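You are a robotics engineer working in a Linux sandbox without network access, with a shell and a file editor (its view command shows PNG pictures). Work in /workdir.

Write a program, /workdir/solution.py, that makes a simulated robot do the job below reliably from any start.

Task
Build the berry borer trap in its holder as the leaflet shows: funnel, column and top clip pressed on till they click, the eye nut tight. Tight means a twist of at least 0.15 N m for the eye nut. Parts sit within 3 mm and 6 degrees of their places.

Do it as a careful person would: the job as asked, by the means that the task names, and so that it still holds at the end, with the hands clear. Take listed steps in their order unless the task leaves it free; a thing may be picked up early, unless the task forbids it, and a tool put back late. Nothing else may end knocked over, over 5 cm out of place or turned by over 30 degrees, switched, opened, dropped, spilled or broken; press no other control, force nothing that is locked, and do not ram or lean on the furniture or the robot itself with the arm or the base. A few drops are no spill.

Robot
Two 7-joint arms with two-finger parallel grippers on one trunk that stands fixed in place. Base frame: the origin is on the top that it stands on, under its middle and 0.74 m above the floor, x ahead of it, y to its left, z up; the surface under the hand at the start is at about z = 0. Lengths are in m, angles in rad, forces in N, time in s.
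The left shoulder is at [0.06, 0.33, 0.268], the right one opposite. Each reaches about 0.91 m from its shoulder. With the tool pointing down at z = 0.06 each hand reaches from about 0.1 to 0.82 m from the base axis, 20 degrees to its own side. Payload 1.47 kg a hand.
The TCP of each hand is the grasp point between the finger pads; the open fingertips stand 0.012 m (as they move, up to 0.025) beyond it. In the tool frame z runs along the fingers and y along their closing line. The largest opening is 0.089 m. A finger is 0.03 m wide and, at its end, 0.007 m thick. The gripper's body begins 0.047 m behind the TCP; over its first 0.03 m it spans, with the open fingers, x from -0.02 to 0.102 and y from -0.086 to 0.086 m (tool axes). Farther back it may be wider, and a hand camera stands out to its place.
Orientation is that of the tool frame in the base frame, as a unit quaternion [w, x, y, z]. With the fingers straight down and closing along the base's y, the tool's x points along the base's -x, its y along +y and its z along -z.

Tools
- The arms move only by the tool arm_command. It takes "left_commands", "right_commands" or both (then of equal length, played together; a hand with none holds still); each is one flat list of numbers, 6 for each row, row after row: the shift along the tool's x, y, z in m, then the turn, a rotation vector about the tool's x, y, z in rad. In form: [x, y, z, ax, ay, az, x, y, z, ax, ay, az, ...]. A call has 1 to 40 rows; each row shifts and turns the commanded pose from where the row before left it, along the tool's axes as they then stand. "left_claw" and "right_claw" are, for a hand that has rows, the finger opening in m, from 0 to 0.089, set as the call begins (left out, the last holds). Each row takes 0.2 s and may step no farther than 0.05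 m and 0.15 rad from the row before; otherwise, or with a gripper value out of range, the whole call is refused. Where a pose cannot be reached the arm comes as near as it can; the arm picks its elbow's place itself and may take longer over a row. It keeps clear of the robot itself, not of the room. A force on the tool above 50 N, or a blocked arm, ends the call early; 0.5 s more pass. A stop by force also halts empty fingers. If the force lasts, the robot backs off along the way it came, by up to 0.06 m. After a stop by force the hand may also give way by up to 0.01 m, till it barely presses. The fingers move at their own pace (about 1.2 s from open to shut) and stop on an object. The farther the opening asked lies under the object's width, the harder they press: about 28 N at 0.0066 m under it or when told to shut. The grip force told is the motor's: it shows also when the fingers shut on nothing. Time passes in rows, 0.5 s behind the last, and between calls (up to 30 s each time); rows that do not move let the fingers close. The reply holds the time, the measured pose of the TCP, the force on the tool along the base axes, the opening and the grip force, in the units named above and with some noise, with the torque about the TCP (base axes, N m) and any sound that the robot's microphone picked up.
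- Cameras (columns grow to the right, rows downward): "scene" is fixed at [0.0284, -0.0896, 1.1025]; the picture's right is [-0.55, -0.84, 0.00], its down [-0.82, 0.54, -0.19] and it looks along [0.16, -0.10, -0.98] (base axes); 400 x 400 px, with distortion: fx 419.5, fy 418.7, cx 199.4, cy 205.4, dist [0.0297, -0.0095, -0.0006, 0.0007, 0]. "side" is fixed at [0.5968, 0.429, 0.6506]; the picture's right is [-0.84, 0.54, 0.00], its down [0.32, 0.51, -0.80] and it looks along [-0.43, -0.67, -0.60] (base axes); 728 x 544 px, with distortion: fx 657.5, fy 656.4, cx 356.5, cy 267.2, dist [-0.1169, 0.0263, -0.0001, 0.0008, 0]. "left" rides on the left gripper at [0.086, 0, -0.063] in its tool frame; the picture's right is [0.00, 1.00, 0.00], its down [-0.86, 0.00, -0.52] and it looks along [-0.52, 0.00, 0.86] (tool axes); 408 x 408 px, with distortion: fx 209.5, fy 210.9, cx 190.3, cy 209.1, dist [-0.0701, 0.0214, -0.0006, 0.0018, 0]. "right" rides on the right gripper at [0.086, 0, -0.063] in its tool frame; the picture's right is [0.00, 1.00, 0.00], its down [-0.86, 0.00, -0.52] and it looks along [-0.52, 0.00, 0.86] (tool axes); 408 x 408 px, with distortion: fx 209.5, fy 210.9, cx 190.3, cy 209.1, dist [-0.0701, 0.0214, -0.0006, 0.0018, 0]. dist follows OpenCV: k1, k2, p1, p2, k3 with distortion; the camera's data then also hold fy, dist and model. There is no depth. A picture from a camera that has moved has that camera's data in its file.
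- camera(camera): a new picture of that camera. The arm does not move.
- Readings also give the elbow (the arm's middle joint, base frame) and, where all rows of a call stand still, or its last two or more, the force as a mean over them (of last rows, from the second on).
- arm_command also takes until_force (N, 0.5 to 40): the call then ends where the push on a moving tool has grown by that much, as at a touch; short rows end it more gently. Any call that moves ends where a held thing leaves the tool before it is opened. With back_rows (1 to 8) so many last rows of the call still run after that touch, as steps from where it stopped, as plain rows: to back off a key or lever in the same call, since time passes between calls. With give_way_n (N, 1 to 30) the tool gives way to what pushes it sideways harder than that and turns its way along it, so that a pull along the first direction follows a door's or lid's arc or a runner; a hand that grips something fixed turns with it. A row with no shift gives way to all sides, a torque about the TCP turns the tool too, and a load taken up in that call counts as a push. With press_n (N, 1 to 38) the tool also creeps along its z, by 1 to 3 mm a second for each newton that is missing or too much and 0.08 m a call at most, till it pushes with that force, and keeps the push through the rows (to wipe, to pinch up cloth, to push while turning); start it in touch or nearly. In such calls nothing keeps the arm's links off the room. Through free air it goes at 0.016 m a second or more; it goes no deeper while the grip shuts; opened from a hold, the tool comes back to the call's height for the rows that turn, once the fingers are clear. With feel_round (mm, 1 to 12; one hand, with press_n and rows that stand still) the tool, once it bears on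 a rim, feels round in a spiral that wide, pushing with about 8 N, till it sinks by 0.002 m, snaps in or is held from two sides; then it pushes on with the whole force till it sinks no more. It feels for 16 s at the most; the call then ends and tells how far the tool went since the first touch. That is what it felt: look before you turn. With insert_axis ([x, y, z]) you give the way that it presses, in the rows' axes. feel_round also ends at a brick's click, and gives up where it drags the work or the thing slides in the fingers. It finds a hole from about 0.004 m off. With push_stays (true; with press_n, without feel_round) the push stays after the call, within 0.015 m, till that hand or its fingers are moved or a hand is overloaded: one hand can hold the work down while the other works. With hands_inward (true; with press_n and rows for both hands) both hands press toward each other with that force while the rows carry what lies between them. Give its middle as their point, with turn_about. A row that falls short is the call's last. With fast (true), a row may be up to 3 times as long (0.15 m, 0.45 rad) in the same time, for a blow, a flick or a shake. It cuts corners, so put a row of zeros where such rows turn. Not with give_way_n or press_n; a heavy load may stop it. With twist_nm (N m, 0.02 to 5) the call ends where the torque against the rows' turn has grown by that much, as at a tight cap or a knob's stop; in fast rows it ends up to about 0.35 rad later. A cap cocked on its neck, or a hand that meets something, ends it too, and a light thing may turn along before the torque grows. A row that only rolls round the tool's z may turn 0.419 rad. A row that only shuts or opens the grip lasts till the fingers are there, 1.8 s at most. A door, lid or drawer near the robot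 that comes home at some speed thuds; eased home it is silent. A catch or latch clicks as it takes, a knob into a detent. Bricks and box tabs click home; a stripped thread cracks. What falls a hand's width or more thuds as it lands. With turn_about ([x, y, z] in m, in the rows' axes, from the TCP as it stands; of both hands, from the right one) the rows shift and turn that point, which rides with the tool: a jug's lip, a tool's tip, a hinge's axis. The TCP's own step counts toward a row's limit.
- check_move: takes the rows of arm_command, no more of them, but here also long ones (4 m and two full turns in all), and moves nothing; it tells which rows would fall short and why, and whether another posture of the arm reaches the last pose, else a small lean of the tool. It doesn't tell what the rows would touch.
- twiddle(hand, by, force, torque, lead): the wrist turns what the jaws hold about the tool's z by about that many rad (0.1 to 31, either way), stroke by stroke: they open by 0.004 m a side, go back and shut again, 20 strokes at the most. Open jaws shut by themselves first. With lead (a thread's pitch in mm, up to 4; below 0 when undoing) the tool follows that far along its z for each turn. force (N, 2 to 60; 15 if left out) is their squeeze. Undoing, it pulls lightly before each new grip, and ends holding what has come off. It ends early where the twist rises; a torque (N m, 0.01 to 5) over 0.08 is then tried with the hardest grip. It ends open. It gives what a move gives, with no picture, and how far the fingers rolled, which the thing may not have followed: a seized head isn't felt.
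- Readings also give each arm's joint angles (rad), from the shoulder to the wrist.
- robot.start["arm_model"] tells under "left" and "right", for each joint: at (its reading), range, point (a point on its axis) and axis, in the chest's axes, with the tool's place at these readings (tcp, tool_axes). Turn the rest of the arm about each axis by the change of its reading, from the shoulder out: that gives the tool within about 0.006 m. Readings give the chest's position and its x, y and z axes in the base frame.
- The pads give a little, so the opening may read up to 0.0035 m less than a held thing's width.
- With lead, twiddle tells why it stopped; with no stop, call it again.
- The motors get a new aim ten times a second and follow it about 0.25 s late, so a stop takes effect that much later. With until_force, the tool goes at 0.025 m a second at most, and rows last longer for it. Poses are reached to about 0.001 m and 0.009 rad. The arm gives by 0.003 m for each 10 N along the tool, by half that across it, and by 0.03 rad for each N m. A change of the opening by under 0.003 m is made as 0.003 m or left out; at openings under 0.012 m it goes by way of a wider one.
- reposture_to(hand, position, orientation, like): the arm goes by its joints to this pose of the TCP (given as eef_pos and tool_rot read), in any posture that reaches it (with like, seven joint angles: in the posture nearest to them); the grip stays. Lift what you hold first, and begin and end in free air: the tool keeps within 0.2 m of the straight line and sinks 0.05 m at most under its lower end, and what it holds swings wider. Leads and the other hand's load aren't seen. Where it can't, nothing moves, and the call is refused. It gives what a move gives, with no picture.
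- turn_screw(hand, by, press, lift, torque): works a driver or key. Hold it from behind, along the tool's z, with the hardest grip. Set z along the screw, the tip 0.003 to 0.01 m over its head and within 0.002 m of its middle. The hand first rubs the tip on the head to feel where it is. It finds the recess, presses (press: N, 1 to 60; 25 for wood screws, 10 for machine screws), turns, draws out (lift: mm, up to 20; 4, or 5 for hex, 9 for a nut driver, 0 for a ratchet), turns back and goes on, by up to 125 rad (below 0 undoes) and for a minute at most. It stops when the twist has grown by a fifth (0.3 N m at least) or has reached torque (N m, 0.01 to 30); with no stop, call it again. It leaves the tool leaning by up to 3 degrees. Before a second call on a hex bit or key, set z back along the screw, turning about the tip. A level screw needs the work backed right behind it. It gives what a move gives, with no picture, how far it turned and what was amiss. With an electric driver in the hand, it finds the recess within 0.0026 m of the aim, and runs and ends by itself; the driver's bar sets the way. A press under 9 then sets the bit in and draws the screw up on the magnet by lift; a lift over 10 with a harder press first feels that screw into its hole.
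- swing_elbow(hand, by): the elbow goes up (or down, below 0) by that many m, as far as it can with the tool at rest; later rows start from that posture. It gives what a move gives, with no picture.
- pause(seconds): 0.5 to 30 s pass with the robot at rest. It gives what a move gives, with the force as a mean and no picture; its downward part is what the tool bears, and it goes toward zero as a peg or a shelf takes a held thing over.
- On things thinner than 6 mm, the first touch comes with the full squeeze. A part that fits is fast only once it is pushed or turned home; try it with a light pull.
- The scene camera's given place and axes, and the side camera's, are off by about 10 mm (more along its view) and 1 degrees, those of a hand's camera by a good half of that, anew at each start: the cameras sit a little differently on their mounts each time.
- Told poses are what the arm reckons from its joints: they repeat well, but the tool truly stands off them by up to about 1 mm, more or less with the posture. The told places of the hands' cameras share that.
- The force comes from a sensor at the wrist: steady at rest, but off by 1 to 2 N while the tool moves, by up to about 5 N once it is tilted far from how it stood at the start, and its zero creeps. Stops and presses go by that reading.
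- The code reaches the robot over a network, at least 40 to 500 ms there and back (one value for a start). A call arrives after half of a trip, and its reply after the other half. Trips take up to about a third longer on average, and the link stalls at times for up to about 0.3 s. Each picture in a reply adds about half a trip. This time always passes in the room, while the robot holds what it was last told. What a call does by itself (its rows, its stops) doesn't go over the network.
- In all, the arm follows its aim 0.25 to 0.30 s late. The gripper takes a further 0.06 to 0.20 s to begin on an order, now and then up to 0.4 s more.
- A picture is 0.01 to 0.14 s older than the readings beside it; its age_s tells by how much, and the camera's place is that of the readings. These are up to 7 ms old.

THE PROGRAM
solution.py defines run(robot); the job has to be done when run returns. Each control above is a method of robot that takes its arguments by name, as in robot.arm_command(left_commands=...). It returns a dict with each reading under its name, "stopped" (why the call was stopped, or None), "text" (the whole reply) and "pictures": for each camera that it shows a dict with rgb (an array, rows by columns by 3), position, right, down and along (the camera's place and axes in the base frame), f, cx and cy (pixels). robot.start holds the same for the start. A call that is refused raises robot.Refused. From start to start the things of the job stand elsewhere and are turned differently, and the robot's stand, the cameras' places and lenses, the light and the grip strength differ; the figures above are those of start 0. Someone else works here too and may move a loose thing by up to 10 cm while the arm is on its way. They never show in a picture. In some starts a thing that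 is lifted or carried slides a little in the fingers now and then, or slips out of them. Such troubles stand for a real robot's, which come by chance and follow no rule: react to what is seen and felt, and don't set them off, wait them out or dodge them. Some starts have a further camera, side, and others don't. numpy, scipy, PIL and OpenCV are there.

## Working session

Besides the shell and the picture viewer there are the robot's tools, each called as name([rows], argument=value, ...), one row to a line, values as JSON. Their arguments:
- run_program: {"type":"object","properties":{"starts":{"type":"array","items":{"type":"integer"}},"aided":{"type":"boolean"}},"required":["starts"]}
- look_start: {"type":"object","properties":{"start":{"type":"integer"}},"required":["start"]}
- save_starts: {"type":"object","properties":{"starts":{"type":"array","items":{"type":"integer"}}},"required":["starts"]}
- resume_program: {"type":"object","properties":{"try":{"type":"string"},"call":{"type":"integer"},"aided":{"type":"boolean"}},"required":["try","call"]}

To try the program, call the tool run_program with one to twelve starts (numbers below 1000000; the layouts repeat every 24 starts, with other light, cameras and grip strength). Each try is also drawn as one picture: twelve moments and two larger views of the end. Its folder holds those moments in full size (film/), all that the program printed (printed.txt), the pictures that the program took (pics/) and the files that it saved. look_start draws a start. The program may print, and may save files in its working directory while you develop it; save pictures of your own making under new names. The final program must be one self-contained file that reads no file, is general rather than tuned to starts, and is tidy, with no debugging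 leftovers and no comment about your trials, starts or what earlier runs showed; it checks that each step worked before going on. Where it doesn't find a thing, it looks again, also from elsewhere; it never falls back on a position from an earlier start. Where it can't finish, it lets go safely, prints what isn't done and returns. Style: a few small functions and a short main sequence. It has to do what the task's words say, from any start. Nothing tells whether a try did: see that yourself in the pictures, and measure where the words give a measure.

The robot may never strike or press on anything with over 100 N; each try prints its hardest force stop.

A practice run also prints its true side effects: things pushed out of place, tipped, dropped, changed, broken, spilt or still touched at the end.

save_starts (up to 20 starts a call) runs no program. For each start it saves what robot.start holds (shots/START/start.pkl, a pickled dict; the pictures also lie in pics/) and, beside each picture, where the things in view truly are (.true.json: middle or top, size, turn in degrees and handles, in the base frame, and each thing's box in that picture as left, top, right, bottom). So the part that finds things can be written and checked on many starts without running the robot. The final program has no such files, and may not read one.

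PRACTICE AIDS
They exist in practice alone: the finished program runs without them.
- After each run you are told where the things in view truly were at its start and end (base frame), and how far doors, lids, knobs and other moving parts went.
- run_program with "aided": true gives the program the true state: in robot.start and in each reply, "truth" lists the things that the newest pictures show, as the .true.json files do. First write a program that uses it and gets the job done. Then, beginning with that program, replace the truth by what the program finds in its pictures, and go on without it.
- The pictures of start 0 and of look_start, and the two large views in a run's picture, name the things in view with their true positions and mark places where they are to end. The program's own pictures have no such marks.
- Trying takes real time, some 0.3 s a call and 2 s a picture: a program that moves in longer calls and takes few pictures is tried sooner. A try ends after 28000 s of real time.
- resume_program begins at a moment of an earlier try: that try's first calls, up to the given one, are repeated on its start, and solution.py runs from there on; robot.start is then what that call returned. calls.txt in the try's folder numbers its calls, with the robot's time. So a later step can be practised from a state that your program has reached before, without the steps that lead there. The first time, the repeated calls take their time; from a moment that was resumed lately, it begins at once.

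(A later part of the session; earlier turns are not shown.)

```bash
cd /workdir && sed -n 1130,1480p solution.py
```

```text
        return reply

    def heard(self, sound):
        return any(sound in line for line in self.sounds)

    def obstacles(self, but=None):
        return self.room + besides(but, self.things)

    def carrier(self, part):
        return next((arm for arm in self.arms if arm.load is part), None)

    def lose(self, part, why="is not where it was"):
        """Give up what is known of a part's place, so that it is sought anew."""
        for arm in self.arms:
            if arm.load is part:
                arm.load = None
        self.things.remove(part)
        raise Trouble(f"the {part.name} {why}")

    def look_at(self, target, distance, elevation, shunned=(), arms=None, beside=None):
        """A new picture of a point, if one can be had: from about so far and high, across the shunned directions."""
        choices = np.array(list(itertools.product(np.arange(16) * PI / 8, elevation + np.array([0, -0.22, 0.22]),
                                                  distance * np.array([1, 1.25, 1.55]), np.arange(4) * PI / 2)))
        cameras = np.array([pose(target) @ spin(Z, azimuth) @ spin(X, PI / 2 + high) @ shift(z=-far) @ spin(Z, roll)
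                            @ spin(X, -0.15) for azimuth, high, far, roll in choices])
        ways, sights = (cameras @ inv(CAMERA))[:, None], cameras[:, :3, 3] - target
        lines = np.insert(target + np.linspace(0.4, 1, 10)[:, None] * sights[:, None], 3, 0.015, axis=2)
        cosines = [unit(sights[:, :2]) @ unit(direction[:2] + 1e-9) for direction in shunned]
        costs = (2 * np.abs(choices[:, 1] - elevation) + 2 * (choices[:, 2] / distance - 1)
                 + sum(2 * cosine ** 2 + 2 * (cosine > 0.85) for cosine in cosines)
                 + 4 * (room_among(lines, self.things) < 0)
                 + (0 if beside is None else 4 * (room_between(lines, beside) < 0)))
        plans = []
        for arm in arms or self.arms:
            own = costs + 0.5 * (1 - ways[:, 0, :3, 2] @ unit(target - arm.chain.points[1] - 0.3 * Z))
            plans.append((0 if arms else arm.reach(ways, arm.tool_balls(), self.obstacles(), own)[1].min(), arm, own))
        for _, arm, own in sorted(plans, key=FIRST):
            if arm.go_to_any(ways, own, beside) is not None:
                return [arm.look()]
        return []

    def look_round(self, target, distance, elevation):
        """New pictures of a point from three sides, less what is known in them."""
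        views = []
        for _ in range(3):
            views += self.look_at(target, distance, elevation, [view.eye - target for view in views])
        return [view.without(self.things) for view in views]

    def seek(self, thing, places=()):
        """Look for a thing round where it was, then all over the bench; whatever may be it is looked at closely."""
        kind, last, views = thing.kind, thing.middle * [1, 1, 0], []
        stations = [np.array([x, y, 0]) for x in (0.15, 0.5) for y in (-0.55, -0.18, 0.2)]
        alike = [other for other in self.things if other.kind.berth or other.kind.colour is kind.colour]
        hiding = [apply(other.pose @ turn, np.array([25, 25, 55]) * MM)
                  for other in alike if other.kind is FUNNEL for turn in spins(4)]
        for rounds, station in enumerate([last] + sorted(stations, key=lambda station: np.linalg.norm(station - last))):
            views += self.look_round(station, 0.32, 1.1)
            spots = [*likely_spots(kind, np.arange(0.01, 0.24, 0.02), views, alike)[:2],
                     *likely_spots(kind, [0.01], views, self.things)[:2 + rounds]]
            for where in (spots[:1], spots[1:], hiding):
                rating, found = best_sighting(kind, places, where, views, self.things)
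                if rating > 0.1:
                    views += self.look_round(found.middle, 0.15 + kind.shape.radius, 0.9)
                    rating, found = best_sighting(kind, places, [found.middle], views, self.things)
                    if rating > max(0.26 - 0.02 * rounds, PLAUSIBLE):
                        thing.pose = found.pose
                        self.things.append(thing)
                        return thing
        raise Trouble(f"the {thing.name} is nowhere to be seen")

    def find(self, kind, views):
        """Find a thing that stands in its usual way in some pictures, else seek it."""
        best = 0.0, Thing(kind, shift(0.35, -0.15))
        for result in usual_sightings(kind, views, self.things):
            best = max(best, result, key=FIRST)
            if best[0] > SURE:
                self.things.append(best[1])
                return best[1]
        return self.seek(best[1], [best[1].pose])

    def panorama(self, first_roll):
        """Pictures all round from high over the middle of the bench."""
        views = []
        for arm in self.arms:
            arm.glide(shift(z=0.4 - arm.tool[2, 3]) @ arm.aim)
        for roll, arm in itertools.product(spin(Z, first_roll) @ spins(4), self.arms):
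            station = shift(0.32, 0.62 * arm.chain.points[0, 1], 0.4) @ roll @ DOWN
            arm.go_to_any(station[None, None], beside=arm.other.body())
            views.append(arm.look())
        for arm in self.arms:
            arm.camera.balance(views)
        return views

    def find_leaflet(self, views):
        """Add panoramas to the views till they show the leaflet, which faces the robot; a wall stands behind it."""
        for first_roll in (0.3, 1.1, 0.7):
            views += self.panorama(first_roll)
            for rating, leaflet in usual_sightings(LEAFLET, views, self.things):
                back = leaflet.pose[:3, 1]
                if rating > PLAUSIBLE and leaflet.middle @ back > 0.1 and np.linalg.norm(leaflet.middle) < 0.8:
                    depth = max(leaflet.middle @ back + 0.13, *(arm.chain.points[0] @ back + 0.17 for arm in self.arms))
                    self.room.append(Thing(WALL, pose(depth * back, leaflet.pose[:3, :3])))
                    self.things.append(leaflet)
                    return leaflet
        raise Trouble("the leaflet is nowhere to be seen")

    def adjust(self, views, things, reaches):
        """Fit things on the bench and the cameras' mounts together."""
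        slacks = [Slack(*ON_BENCH, pose(thing.middle), [thing]) for thing in things]
        fit(views, things, slacks + list(dict.fromkeys(view.camera for view in views)), self.things, reaches)

    def calibrate(self, arm, holder, views):
        """Find how a camera sits: add close pictures of the holder to the views, and fit them from many guesses."""
        for _ in range(2):
            views += self.look_at(holder.middle, 0.2, 1.0, [views[-1].eye - holder.middle], [arm])
        own, best = arm.camera.own(views), (0, np.zeros(6), holder.pose)
        for holder.pose in [holder.pose] * 16:
            arm.camera.found = best[1] + 0.7 * self.random.normal(size=6)
            self.adjust(own, [holder], (14, 14, 10, 10, 7, 7, 4, 4, 2.5, 1.5))
            best = max(best, (agreement(holder, own, self.things)[0], arm.camera.found, holder.pose), key=FIRST)
        _, arm.camera.found, holder.pose = best
        for view in own:
            view.drift.found = np.zeros(6)

    def find_vanes(self, views):
        """Find the four vanes, as one row that may at first be seen a slot off, and their rack."""
        row = self.find(ROW, views)
        self.things.remove(row)
        rows = [sighting(ROW, row.pose @ shift(y=k * SLOT_PITCH), views, self.things) for k in range(-2, 3)]
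        _, row = max(rows, key=FIRST)
        self.slots = [row.pose @ slot for slot in SLOTS]
        vanes = [Thing(VANE, slot) for slot in self.slots]
        racks = [Thing(RACK, row.pose @ shift(y=side * SLOT_PITCH / 2)) for side in (-1, 1)]
        self.things += vanes + [max(racks, key=lambda rack: agreement(rack, views, self.things + vanes)[0])]
        return vanes

    def survey(self, kinds):
        """Find the leaflet and the holder, calibrate the cameras, and find the parts."""
        views, clutter = [], Thing(CLUTTER, np.eye(4))
        self.room.append(clutter)
        leaflet = self.find_leaflet(views)
        clutter.pose = shift(-0.3, 0, -0.19)
        holder = self.find(HOLDER, views)
        self.trap = [holder]
        for arm in self.arms:
            self.calibrate(arm, holder, views)
        search(leaflet, views, self.things, pose(leaflet.middle), 0.025, 0.07, ON_BENCH)
        vanes = self.find_vanes(views)
        parts = [self.find(kind, views) for kind in kinds]
        self.adjust(views, [holder] + parts, (2.5, 2.5, 1.5, 1.5))
        self.room.remove(clutter)
        return parts + vanes

    def see_again(self, part, views):
        """Fit a loose part to close pictures; tells whether it is there."""
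        turn = PI if 0.2 < lean_of(part.pose) < PI - 0.2 else PI / max(part.kind.symmetry, 4)
        return search(part, views, self.things, pose(part.middle), 10 * MM, turn, ON_BENCH, 1.15) > PLAUSIBLE

    def trap_slacks(self):
        """The jar has play in the holder, and each part may sit a little off with all that it bears."""
        return [Slack(*((0.6 * MM, (0.5, 0.5, 1.5)) if thing.kind is JAR else (0.3 * MM, 0.2)), thing.pose,
                      self.trap[i:] if thing.kind in (JAR, FUNNEL, COLUMN, CLIP) else [thing])
                for i, thing in enumerate(self.trap) if i]

    def see_load(self, arm, views):
        """Measure where a held part is against the trap, wherever it has slid; tells whether it was seen."""
        part = arm.load
        frame = pose(part.middle, (arm.tool @ spin(X, PI / 2))[:3, :3])
        fit(views, self.trap, self.trap_slacks(), self.things)
        rating = search(part, views, self.things, frame, 22 * MM, 0.7, IN_HAND, 1.15)
        if part.kind.rolls:
            rating = search(part, views, self.things, part.pose, 0, PI / part.kind.symmetry, (MM, (1, 1, 15)), 1.03)
        if rating < PLAUSIBLE:
            part.pose = arm.tool @ arm.hold
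            return False
        fit(views, self.trap + [part], self.trap_slacks() + [Slack(*narrowed(IN_HAND), frame, [part])], self.things)
        arm.hold = inv(arm.tool) @ part.pose
        return True


# ---------------------------------------------------------------- the leaflet's steps

@dataclass(eq=False)
class Step:
    """A part's seat. Lengths are in mm."""
    kind: Kind
    on: Kind  # the part that bears it
    place: np.ndarray  # its pose in that part's frame
    entry: float  # how far above its seat it first meets the trap
    low: float  # how far above its seat it may stop and yet be let go
    drop: float = 0.0  # how far above its seat the fingers can go no farther
    wide: float = 0.0  # how far outward it keeps till it enters
    press: tuple = ()  # for a part that clicks: the height and the opening at which the fingertips press on it

    def seats(self, trap, height=0.0, aside=(0, 0)):
        """All poses in which the part sits alike, or is alike so far off its seat."""
        bearer = next(thing for thing in trap if thing.kind is self.on)
        alike = spins(12 if self.kind is NUT else self.kind.symmetry)
        return bearer.pose @ self.place @ pose(np.r_[aside, height] * MM) @ alike

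    def seat(self, trap, part, height=0.0, aside=(0, 0)):
        seats = self.seats(trap, height, aside)
        return seats[gap(seats, part.pose)[1].argmin()]

    def offset(self, trap, part):
        """How far a part is from its seat: sideways and upward."""
        x, y, z = (inv(self.seats(trap)[0]) @ part.pose)[:3, 3] / MM
        return np.hypot(x, y), z

    def bears(self, trap, part, height=2.5):
        """Whether a part stands upright on its seat, or no higher than so far above it."""
        aside, above = self.offset(trap, part)
        return aside < 2.5 and -2.5 < above < height and lean_of(part.pose) < 6 * DEG


STEPS = [Step(JAR, HOLDER, shift(z=8 * MM), entry=25, low=18),
         Step(STRAINER, JAR, shift(z=4 * MM), entry=58, low=30),
         Step(FUNNEL, JAR, shift(z=52 * MM), entry=10, low=6, press=(68.2, 0)),
         Step(COLUMN, FUNNEL, shift(z=50 * MM), entry=18.2, low=10, press=(85, 10)),
         *[Step(VANE, COLUMN, turn @ shift(x=36.8 * MM), entry=73, low=20, wide=2.5) for turn in spins(4)],
         Step(VIAL, COLUMN, shift(z=48 * MM), entry=37, low=28, drop=14),
         Step(CLIP, COLUMN, shift(z=75 * MM), entry=10, low=6, press=(33, 10)),
         Step(ROOF, CLIP, shift(z=18 * MM), entry=39, low=8),
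         Step(NUT, CLIP, shift(z=49 * MM), entry=8, low=5)]

BACK, LIFT, HOVER = 0.07, 0.08, 0.04  # m: before a grip, after it, and over a seat
PITCH = 1 * MM  # of the stud's thread
TIGHT = 0.22  # N m, safely over the 0.15 asked for
PECKS = (0, 0), (0, 0.9), (0, -0.9), (-1, 0), (1, 0), (-0.9, 1.5), (-0.9, -1.5)  # mm beside a seat


# ---------------------------------------------------------------- choosing grips

def tilt_cost(tools):
    return 0.5 * lean_of(tools, -Z) ** 2


def open_hands(grips):
    return hand_balls(grips["width"] + AJAR)


def variants(kind, grips):
    """The grips, once for each turn in which the part looks alike."""
    grips = np.repeat(grips, kind.symmetry)
    grips["tool"] = np.tile(spins(kind.symmetry), (len(grips) // kind.symmetry, 1, 1)) @ grips["tool"]
    return grips


def picking_ways(part, grips):
    goals = part.pose @ grips["tool"]
    before = goals @ shift(z=-BACK)
    return np.stack([before, goals, np.where(grips["rough"][:, None, None], before, shift(z=LIFT) @ goals)], 1)


def setting_ways(cell, step, tools):
    """For tool poses in the part's frame and each seat, the way down to it and off, and the cost of the tool's tilt."""
    goals = (step.seats(cell.trap, step.drop) @ tools[:, None]).reshape(-1, 4, 4)
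    above = shift(z=(step.entry - step.drop) * MM + HOVER) @ goals
    return np.stack([above, goals, goals @ shift(z=-0.05)], 1), tilt_cost(goals)


def setting_costs(cell, arm, step, part, hints, count):
    """For each of a part's grips, the cost of setting it with an arm; those with low hints are tried first."""
    grips = part.kind.grips
    ways, costs = setting_ways(cell, step, grips["tool"])
    seats = len(ways) // len(grips)
    totals = arm.reach(ways, np.repeat(working_hand(grips["width"]), seats, 0), cell.obstacles(part),
                       costs + np.repeat(grips["cost"] + hints, seats), count=count)[1]
    return totals.reshape(-1, seats).min(1) - hints


def takers(kind, costs, givers):
    """The grips that set a part best, and their costs for each giving hand: infinite where the hands would meet."""
    best = np.argsort(costs)[:96 // kind.symmetry]
    grips = kind.grips[best]
    grips["cost"] = costs[best]
    grips = variants(kind, grips)
    hands = carried(grips["tool"], open_hands(grips))
    room = np.array([room_between(hands, giver) for giver in givers])
    return grips, grips["cost"] + np.where(room > MM, 0.004 / np.maximum(room, MM), np.inf)


def plan_pick(cell, step, part):
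    """The cost of picking a part, the arm, and grips by which it can be set, if need be by way of the other hand."""
    kind, plans = part.kind, []
    grips = variants(kind, kind.grips)
    ways = picking_ways(part, grips)
    hints = np.minimum(tilt_cost(ways[:, 1]).reshape(-1, kind.symmetry).min(1), 2)
    for count, handed in ((80, False), (400, True)):
        setting = {arm: setting_costs(cell, arm, step, part, hints, count) if step else kind.grips["cost"]
                   for arm in cell.arms}
        for arm in cell.arms:
            onward = setting[arm]
            if handed:
                givers = carried(kind.grips["tool"], open_hands(kind.grips))
                onward = np.minimum(onward, 2 + kind.grips["cost"] + takers(kind, setting[arm.other], givers)[1].min(1))
            grips["cost"] = tilt_cost(ways[:, 1]) + np.repeat(onward, kind.symmetry)
            totals = arm.reach(ways, open_hands(grips), cell.obstacles(part), grips["cost"], count=count)[1]
            plans.append((totals.min(), arm, grips[totals < totals.min() + 1]))
        plans.sort(key=FIRST)
        if plans[0][0] < 4:
            break
    return plans[0]


def rough_grips(part):
    """Grips from above across any side of a part, good enough to get it out of a corner."""
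    shape, grips = part.kind.shape, []
    points, centre = apply(part.pose, shape.edges[0]), apply(part.pose, shape.filling.mean(0))
    choices = spins(24), np.arange(-3, 4) * 0.3, (0, -0.35, 0.35), (0, -1, 1, -2, 2)
    for turn, tilt, lean, aside in itertools.product(*choices):
        tip = pose(centre) @ turn @ spin(X, lean) @ spin(Y, tilt) @ DOWN @ shift(x=aside * (3 * MM + shape.radius / 6))
        tip = tip @ shift(z=min((tip[2, 3] - 15 * MM * abs(tip[2, 0]) - 0.5 * MM) / -tip[2, 2], 8 * MM))
        x, y, z = apply(inv(tip), points).T
        held, beyond = (y[(np.abs(x) < 15 * MM + more) & (z < more)] for more in (-0.5 * MM, 2 * MM))
        if len(held) and np.ptp(beyond) < min(np.ptp(held) + 6 * MM, WIDEST - AJAR):
            tool = tip @ shift(0, (held.max() + held.min()) / 2, -tip_depth(np.ptp(held)))
            grips.append((inv(part.pose) @ tool, np.ptp(held), tilt_cost(tool) + abs(lean) + 0.3 * abs(aside), True))
    return np.array(grips, GRIP)


def plan_rough_pick(cell, part):
    grips, plans = rough_grips(part), []
    ways = picking_ways(part, grips)
    for arm in cell.arms:
        totals = arm.reach(ways, open_hands(grips), cell.obstacles(part), grips["cost"], count=200)[1]
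        plans.append((totals.min(initial=np.inf), arm, grips[np.isfinite(totals)]))
    return min(plans, key=FIRST)


def meeting_places(cell, giver, grips):
    """Ways for the giver's hand where the other can take its load by one of some grips, and their costs."""
    taker, part = giver.other, giver.load
    poses = np.tile(np.eye(4), (6000, 1, 1))
    poses[:, :3, :3] = Rotation.from_quat(cell.random.normal(size=(len(poses), 4))).as_matrix()
    places = poses[:, :3, 3] = cell.random.uniform((0.22, -0.3, 0.14), (0.5, 0.3, 0.26), (len(poses), 3))
    grips = cell.random.choice(grips, len(poses))
    giving, taking = poses @ inv(giver.hold), poses @ grips["tool"]
    costs = grips["cost"] + 20 * np.maximum(0.18 - np.linalg.norm((places - cell.trap[0].middle)[:, :2], axis=1), 0)
    for arm, tools in ((giver, giving), (taker, taking)):
        costs += 2 - 2 * (tools[:, :3, 2] * unit(places - arm.chain.points[1] - 0.15 * Z)).sum(1)
    giving, taking = np.stack([giving, giving @ shift(z=-0.05)], 1), np.stack([taking @ shift(z=-BACK), taking], 1)
    takers_q, costs = taker.reach(taking, open_hands(grips), cell.obstacles(part), costs, count=150)
    givers_q, costs = giver.reach(giving, giver.tool_balls(), cell.obstacles(part), costs, count=150)
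    good = np.isfinite(costs)
    links = [np.concatenate(arm.chain.links(q[good])[1:], 1) for arm, q in ((giver, givers_q), (taker, takers_q))]
    costs[good] += np.where(room_between(*links) > 0.02, 0, np.inf)
    return giving, costs


# ---------------------------------------------------------------- handling parts
```

```bash
cd /workdir && sed -n 1480,1792p solution.py
```

```text
# ---------------------------------------------------------------- handling parts

def grasp(arm, part, grip):
    """Go in along the fingers and shut them on a part."""
    goal = part.pose @ grip["tool"]
    arm.move(goal @ shift(z=-0.8 * BACK))
    arm.touch(goal, 6, 5 * MM)
    if gap(goal, arm.tool)[0] < 3 * MM:
        arm.open(0)
        width = arm.width
        if width > MM and (grip["rough"] or -4 * MM < width - grip["width"] < 2.5 * MM):
            arm.load, arm.hold = part, inv(grip["tool"])
            return
        arm.open(max(width, grip["width"]) + AJAR)
    arm.failures.append(goal)
    arm.glide(goal @ shift(z=-BACK))
    raise Trouble(f"the {arm.hand} hand got no hold of the {part.name}")


def release(arm):
    arm.load = None
    arm.open(arm.width + AJAR)
    arm.move(arm.aim @ shift(z=-0.05))


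def bring_a_hand(cell, ways, width):
    """Bring one of the hands, opened so far, to the beginning of one of some ways; returns the arm and the way."""
    for arm in sorted(cell.arms, key=lambda arm: gap(arm.tool, ways[0, 0])[0] + lean_of(arm.tool, -Z)):
        best = arm.go_to_any(ways, tool_balls=hand_balls(width))
        if best is not None:
            arm.open(width)
            return arm, ways[best]
    raise Trouble("no hand can get at the part")


def pick(cell, step, part):
    """Look at a part from close by, and lift it."""
    for _ in range(4):
        _, arm, grips = plan_pick(cell, step, part)
        if not len(grips):
            _, arm, grips = plan_rough_pick(cell, part)
        if not len(grips):
            cell.lose(part, "offers no grip")
        ways = picking_ways(part, grips)
        arm.open(grips["width"].min() + AJAR)
        best = arm.go_to_any(ways, grips["cost"], tool_balls=open_hands(grips))
        if best is None:
            arm.failures += list(ways[:, 0])
            continue
        arm.open(grips[best]["width"] + AJAR)
        if not cell.see_again(part, [arm.look()]):
            cell.lose(part)
        alike = variants(part.kind, grips[[best]])
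        ways = picking_ways(part, alike)
        best = gap(ways[:, 0], arm.tool)[1].argmin()
        room = room_among(carried(ways[best, 1], open_hands(alike[best])), cell.obstacles(part))
        if is_near(ways[best, 0], arm.tool) and room > -MM:
            grasp(arm, part, alike[best])
            arm.glide(ways[best, 2])
            if not alike[best]["rough"]:
                return arm
            put_down(cell, arm)
            cell.lose(part, "was moved into the open")
    raise Trouble(f"the {part.name} could not be picked")


def hand_over(cell, step, giver):
    """Pass a part to the other hand, in a grip by which it can be set."""
    taker, part = giver.other, giver.load

    def givers_hand():
        return carried(inv(giver.hold), hand_balls(giver.width + AJAR))

    setting = setting_costs(cell, taker, step, part, 0, 400)
    for _ in range(4):
        grips, (costs,) = takers(part.kind, setting, [givers_hand()])
        grips["cost"] = costs
        grips = grips[costs < costs.min() + 0.5]
        if not len(grips) or giver.go_to_any(*meeting_places(cell, giver, grips)) is None:
            continue
        links = np.concatenate(giver.chain.links(giver.posture[None])[1:], 1)[0]
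        best = taker.go_to_any(picking_ways(part, grips)[:, :2], grips["cost"], links, open_hands(grips))
        if best is None:
            giver.failures.append(giver.tool)
            continue
        taker.open(grips[best]["width"] + AJAR)
        if not cell.see_load(giver, [taker.look(), giver.look()]):
            break
        room = room_between(carried(grips[best]["tool"], open_hands(grips[best])), givers_hand())
        if is_near(picking_ways(part, grips)[best, 0], taker.tool) and room > -MM:
            grasp(taker, part, grips[best])
            return release(giver)
    put_down(cell, giver)
    raise Trouble(f"the {part.name} could not be passed to the other hand")


def put_down(cell, arm):
    """Lay a held part on a free place of the bench, between the robot and the leaflet."""
    part, kind = arm.load, arm.load.kind
    leaflet = next(thing for thing in cell.things if thing.kind is LEAFLET)
    corners = [each.chain.base[0, :3] for each in cell.arms] + [apply(leaflet.pose, x * X) for x in (-0.3, 0.3)]
    spots = cell.random.dirichlet([0.7] * 4, 400) @ corners * [1, 1, 0]
    balls = np.c_[spots + 0.06 * Z, np.full(len(spots), kind.shape.radius)][:, None]
    room = np.minimum(room_among(balls, cell.obstacles(part)[1:], 0.07),
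                      room_between(balls, np.vstack([each.chain.base for each in cell.arms])) - 0.08)
    far = np.abs(np.linalg.norm(spots - cell.trap[0].middle, axis=1) - 0.22)
    spots = spots[np.argsort(far - 10 * room)[:5]]
    places, costs = zip(*[(pose(spot) @ turn @ rest @ like, 0.3 * min(i, 1)) for spot in spots for turn in spins(8)
                          for i, rest in enumerate(kind.rests) for like in spins(kind.symmetry)])
    anyhow = [pose(spot + kind.shape.radius * Z) @ turn @ DOWN @ arm.hold for spot in spots for turn in spins(8)]
    goals = np.array([*places, *anyhow]) @ inv(arm.hold)
    ways = np.stack([shift(z=HOVER + kind.shape.radius) @ goals, goals, goals @ shift(z=-0.05)], 1)
    costs = tilt_cost(goals) + [*costs, *[4] * len(anyhow)]
    best = arm.go_to_any(ways, costs, tool_balls=hand_balls(arm.width + AJAR))
    if best is None:
        raise Trouble(f"there is no way to put the {part.name} down")
    arm.touch(shift(z=-0.06) @ goals[best], 3, 2.5 * MM)
    release(arm)
    part.pose = goals[best] @ arm.hold


def clear_holder(cell, parts):
    """Move aside the parts that the growing trap would make hard to get at."""
    later = copy.copy(cell)
    later.trap = cell.trap[:1]
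    for done, (step, part) in enumerate(zip(STEPS, parts)):
        later.things = [thing for thing in cell.things if thing not in parts[:done]] + later.trap[1:]
        if np.linalg.norm(part.middle - cell.trap[0].middle) < 0.17 and done > 2 and part.kind is not VANE:
            if plan_pick(later, step, part)[0] > max(plan_pick(cell, None, part)[0] + 4.5, 6):
                persist(cell, part, lambda: put_down(cell, cell.carrier(part) or pick(cell, None, part)))
        later.trap.append(Thing(step.kind, step.seats(later.trap)[0]))


# ---------------------------------------------------------------- setting parts

def watch(cell, arm, step, shunned):
    """A picture from the other hand of where a part enters its seat."""
    seat = step.seats(cell.trap)[0]
    body = arm.body(tool_balls=hand_balls(arm.width + AJAR))
    down = min(0.0, seat[2, 3] - arm.load.pose[2, 3]) * Z
    beside = np.vstack([body + [*way, 4 * MM] for way in (0 * down, down / 2, down, down - 0.05 * arm.tool[:3, 2])])
    arm.other.open(WIDEST)
    return cell.look_at(apply(seat, (step.entry + 10) * MM * Z), 0.19, 0.4, [shunned], [arm.other], beside)


def tool_over(cell, arm, step, height, aside=(0, 0)):
    """The tool pose that puts the load so many mm off its seat."""
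    return step.seat(cell.trap, arm.load, height, aside) @ inv(arm.hold)


def present(cell, step, part):
    """Bring a held part over its seat and measure it there from several sides; returns the arm that holds it."""
    for _ in range(4):
        arm = cell.carrier(part)
        ways, costs = setting_ways(cell, step, inv(arm.hold)[None])
        hand = working_hand(arm.width)
        if arm.go_to_any(ways, np.where(costs + arm.doubts(ways) < 3, costs, np.inf), tool_balls=hand) is None:
            hand_over(cell, step, arm)
            continue
        views = watch(cell, arm, step, np.cross(Z, arm.tool[:3, 1])) + [arm.look()]
        if not cell.see_load(arm, views):
            views += watch(cell, arm, step, views[0].eye - part.middle)
            if not cell.see_load(arm, views):
                put_down(cell, arm)
                raise Trouble(f"the {part.name} does not show in the hand")
        room = room_among(carried(tool_over(cell, arm, step, step.low - 3), hand), cell.obstacles(part))
        if is_near(tool_over(cell, arm, step, step.entry + HOVER / MM), arm.tool) and room > 0:
            close = step.entry + 10, (step.wide, 0)
            arm.touch(tool_over(cell, arm, step, *close), 4, 5 * MM)
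            views = [arm.other.look()]
            views += watch(cell, arm, step, views[0].eye - part.middle) + [arm.look()]
            if cell.see_load(arm, views) and gap(step.seat(cell.trap, part, *close), part.pose)[0] < 4 * MM:
                return arm
            arm.touch(shift(z=HOVER) @ arm.aim, 6, 5 * MM)
    raise Trouble(f"the {part.name} could not be brought over its seat")


def lower(cell, arm, step):
    """Lower a held part into its seat; where it catches, try a little to the sides."""
    part, height = arm.load, step.entry
    for aside in PECKS:
        arm.touch(tool_over(cell, arm, step, height + 3, aside), 5)
        free = arm.reading("force")[2]
        arm.touch(tool_over(cell, arm, step, step.drop - 3, aside), 3)
        height = step.offset(cell.trap, part)[1]
        if height < step.low:
            return
        arm.touch(tool_over(cell, arm, step, height + 3, aside), 8)
        if step.kind is NUT and arm.reading("force")[2] < free - 1.4:  # it is on the thread: the trap hangs on it
            arm.glide(tool_over(cell, arm, step, height, aside))
            return
    arm.failures.append(tool_over(cell, arm, step, step.drop))
    arm.touch(tool_over(cell, arm, step, step.entry + 25), 8, 5 * MM)
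    raise Trouble(f"the {part.name} catches {height:.0f} mm above its seat")


def press_home(cell, step, part):
    """Press on a part with the fingertips till it clicks."""
    height, width = np.array(step.press) * MM
    goals = part.pose @ spins(4) @ shift(z=height) @ DOWN @ shift(z=-tip_depth(width))
    arm, way = bring_a_hand(cell, np.stack([shift(z=z) @ goals for z in (0.025, 3 * MM)], 1), width)
    arm.touch(shift(z=-0.01) @ way[1], 4)
    for force in (18, 28, 38):
        if not cell.heard("snap"):
            cell.call("arm_command", **{f"{arm.hand}_commands": [0.0] * 6 * 10}, press_n=force)
    arm.move(shift(z=0.025) @ way[0])


def screw(cell, part):
    """Turn the nut down the stud by half turns till it is tight."""
    goals = part.pose @ spins(2) @ shift(z=17 * MM) @ DOWN @ shift(z=-tip_depth(6 * MM))
    rolls = [goals @ spin(Z, angle) for angle in np.linspace(0, PI + 0.3, 5)]
    arm, way = bring_a_hand(cell, np.stack([shift(z=HOVER) @ goals, *rolls], 1), 0.04)
    arm.touch(way[1], 4, 5 * MM)
    tight, strokes = False, 0
    while not tight and strokes < 14:
        start = way[1] @ shift(z=min(strokes, 8) * PITCH / 2)
        arm.roll(start, -0.4)
        arm.open(0)
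        tight = (arm.roll(start @ shift(z=PITCH / 2) @ spin(Z, PI), 0.1, twist_nm=TIGHT)
                 and arm.roll(arm.aim @ spin(Z, 0.3), 0.02, twist_nm=TIGHT))
        arm.open(0.04)
        strokes += 1
    arm.move(shift(z=0.05) @ arm.aim)
    if not tight:
        raise Trouble("the eye nut does not get tight")


def is_seated(cell, step, part, views):
    """Fit a part that was let go at its seat to the pictures; tells whether it sits there."""
    seat = part.pose = step.seat(cell.trap, part)
    fit(views, cell.trap, cell.trap_slacks(), cell.things)
    upright = pose(part.middle, seat[:3, :3]) @ spin(X, PI / 2)
    rating = search(part, views, cell.things, upright, 16 * MM, 0, (3 * MM, 1), trust=1.2)
    return rating > PLAUSIBLE and step.bears(cell.trap, part)


def check_seat(cell, step, part):
    """Make sure that a part sits in its place, looking from more sides while it does not seem to."""
    views, middle = [arm.look() for arm in cell.arms], part.middle
    for looks in range(3):
        if looks:
            views += cell.look_at(middle, 0.19, 0.5, [views[-1].eye - middle])
        if is_seated(cell, step, part, views):
            return
    cell.lose(part)


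def set_part(cell, step, part):
    if not cell.carrier(part) and not step.bears(cell.trap, part, step.low if step.press or step.kind is NUT else 2.5):
        pick(cell, step, part)
    if cell.carrier(part):
        arm = present(cell, step, part)
        lower(cell, arm, step)
        release(arm)
    if step.press and not cell.heard("snap"):
        press_home(cell, step, part)
    if step.kind is NUT:
        screw(cell, part)
    if not (step.press and cell.heard("snap")):
        check_seat(cell, step, part)
        if step.press:
            raise Trouble(f"the {part.name} did not click")
    part.pose = step.seat(cell.trap, part)
    cell.trap.append(part)


def persist(cell, part, work, seats=()):
    """Do some work with a part; after each trouble, draw the hands back, find the part if it is lost, and try again."""
    for _ in range(10):
        try:
            if part not in cell.things:
                slots = [slot for slot in cell.slots if all(gap(slot, thing.pose)[0] > 8 * MM for thing in cell.things)]
                cell.seek(part, [*seats] + (slots if part.kind is VANE else []))
            return work()
        except Trouble as trouble:
            print(trouble)
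            for arm in cell.arms:
                arm.back_off(part)
    raise Trouble(f"the {part.name} could not be handled")


def mount(cell, step, part):
    cell.sounds.clear()
    for arm in cell.arms:
        arm.failures.clear()
    persist(cell, part, lambda: set_part(cell, step, part), step.seats(cell.trap)[:1])


def stand_clear(cell):
    """Lay down whatever is still held, and take the hands away from the work."""
    for arm in cell.arms:
        try:
            if arm.load:
                put_down(cell, arm)
            arm.retire()
        except Trouble as trouble:
            print(trouble)


def run(robot):
    cell = Cell(robot)
    try:
        found = cell.survey([FUNNEL, ROOF, JAR, COLUMN, CLIP, STRAINER, VIAL, NUT])
        parts = sorted(found, key=lambda part: [step.kind for step in STEPS].index(part.kind))
        clear_holder(cell, parts)
        for step, part in zip(STEPS, parts):
            mount(cell, step, part)
    except (Trouble, robot.Refused) as trouble:
        left = [step.kind.name for step in STEPS[len(cell.trap[1:]):]]
        print(f"Stopped: {trouble}. Not done: {', '.join(left)}.")
    if cell.trap:
        stand_clear(cell)
```

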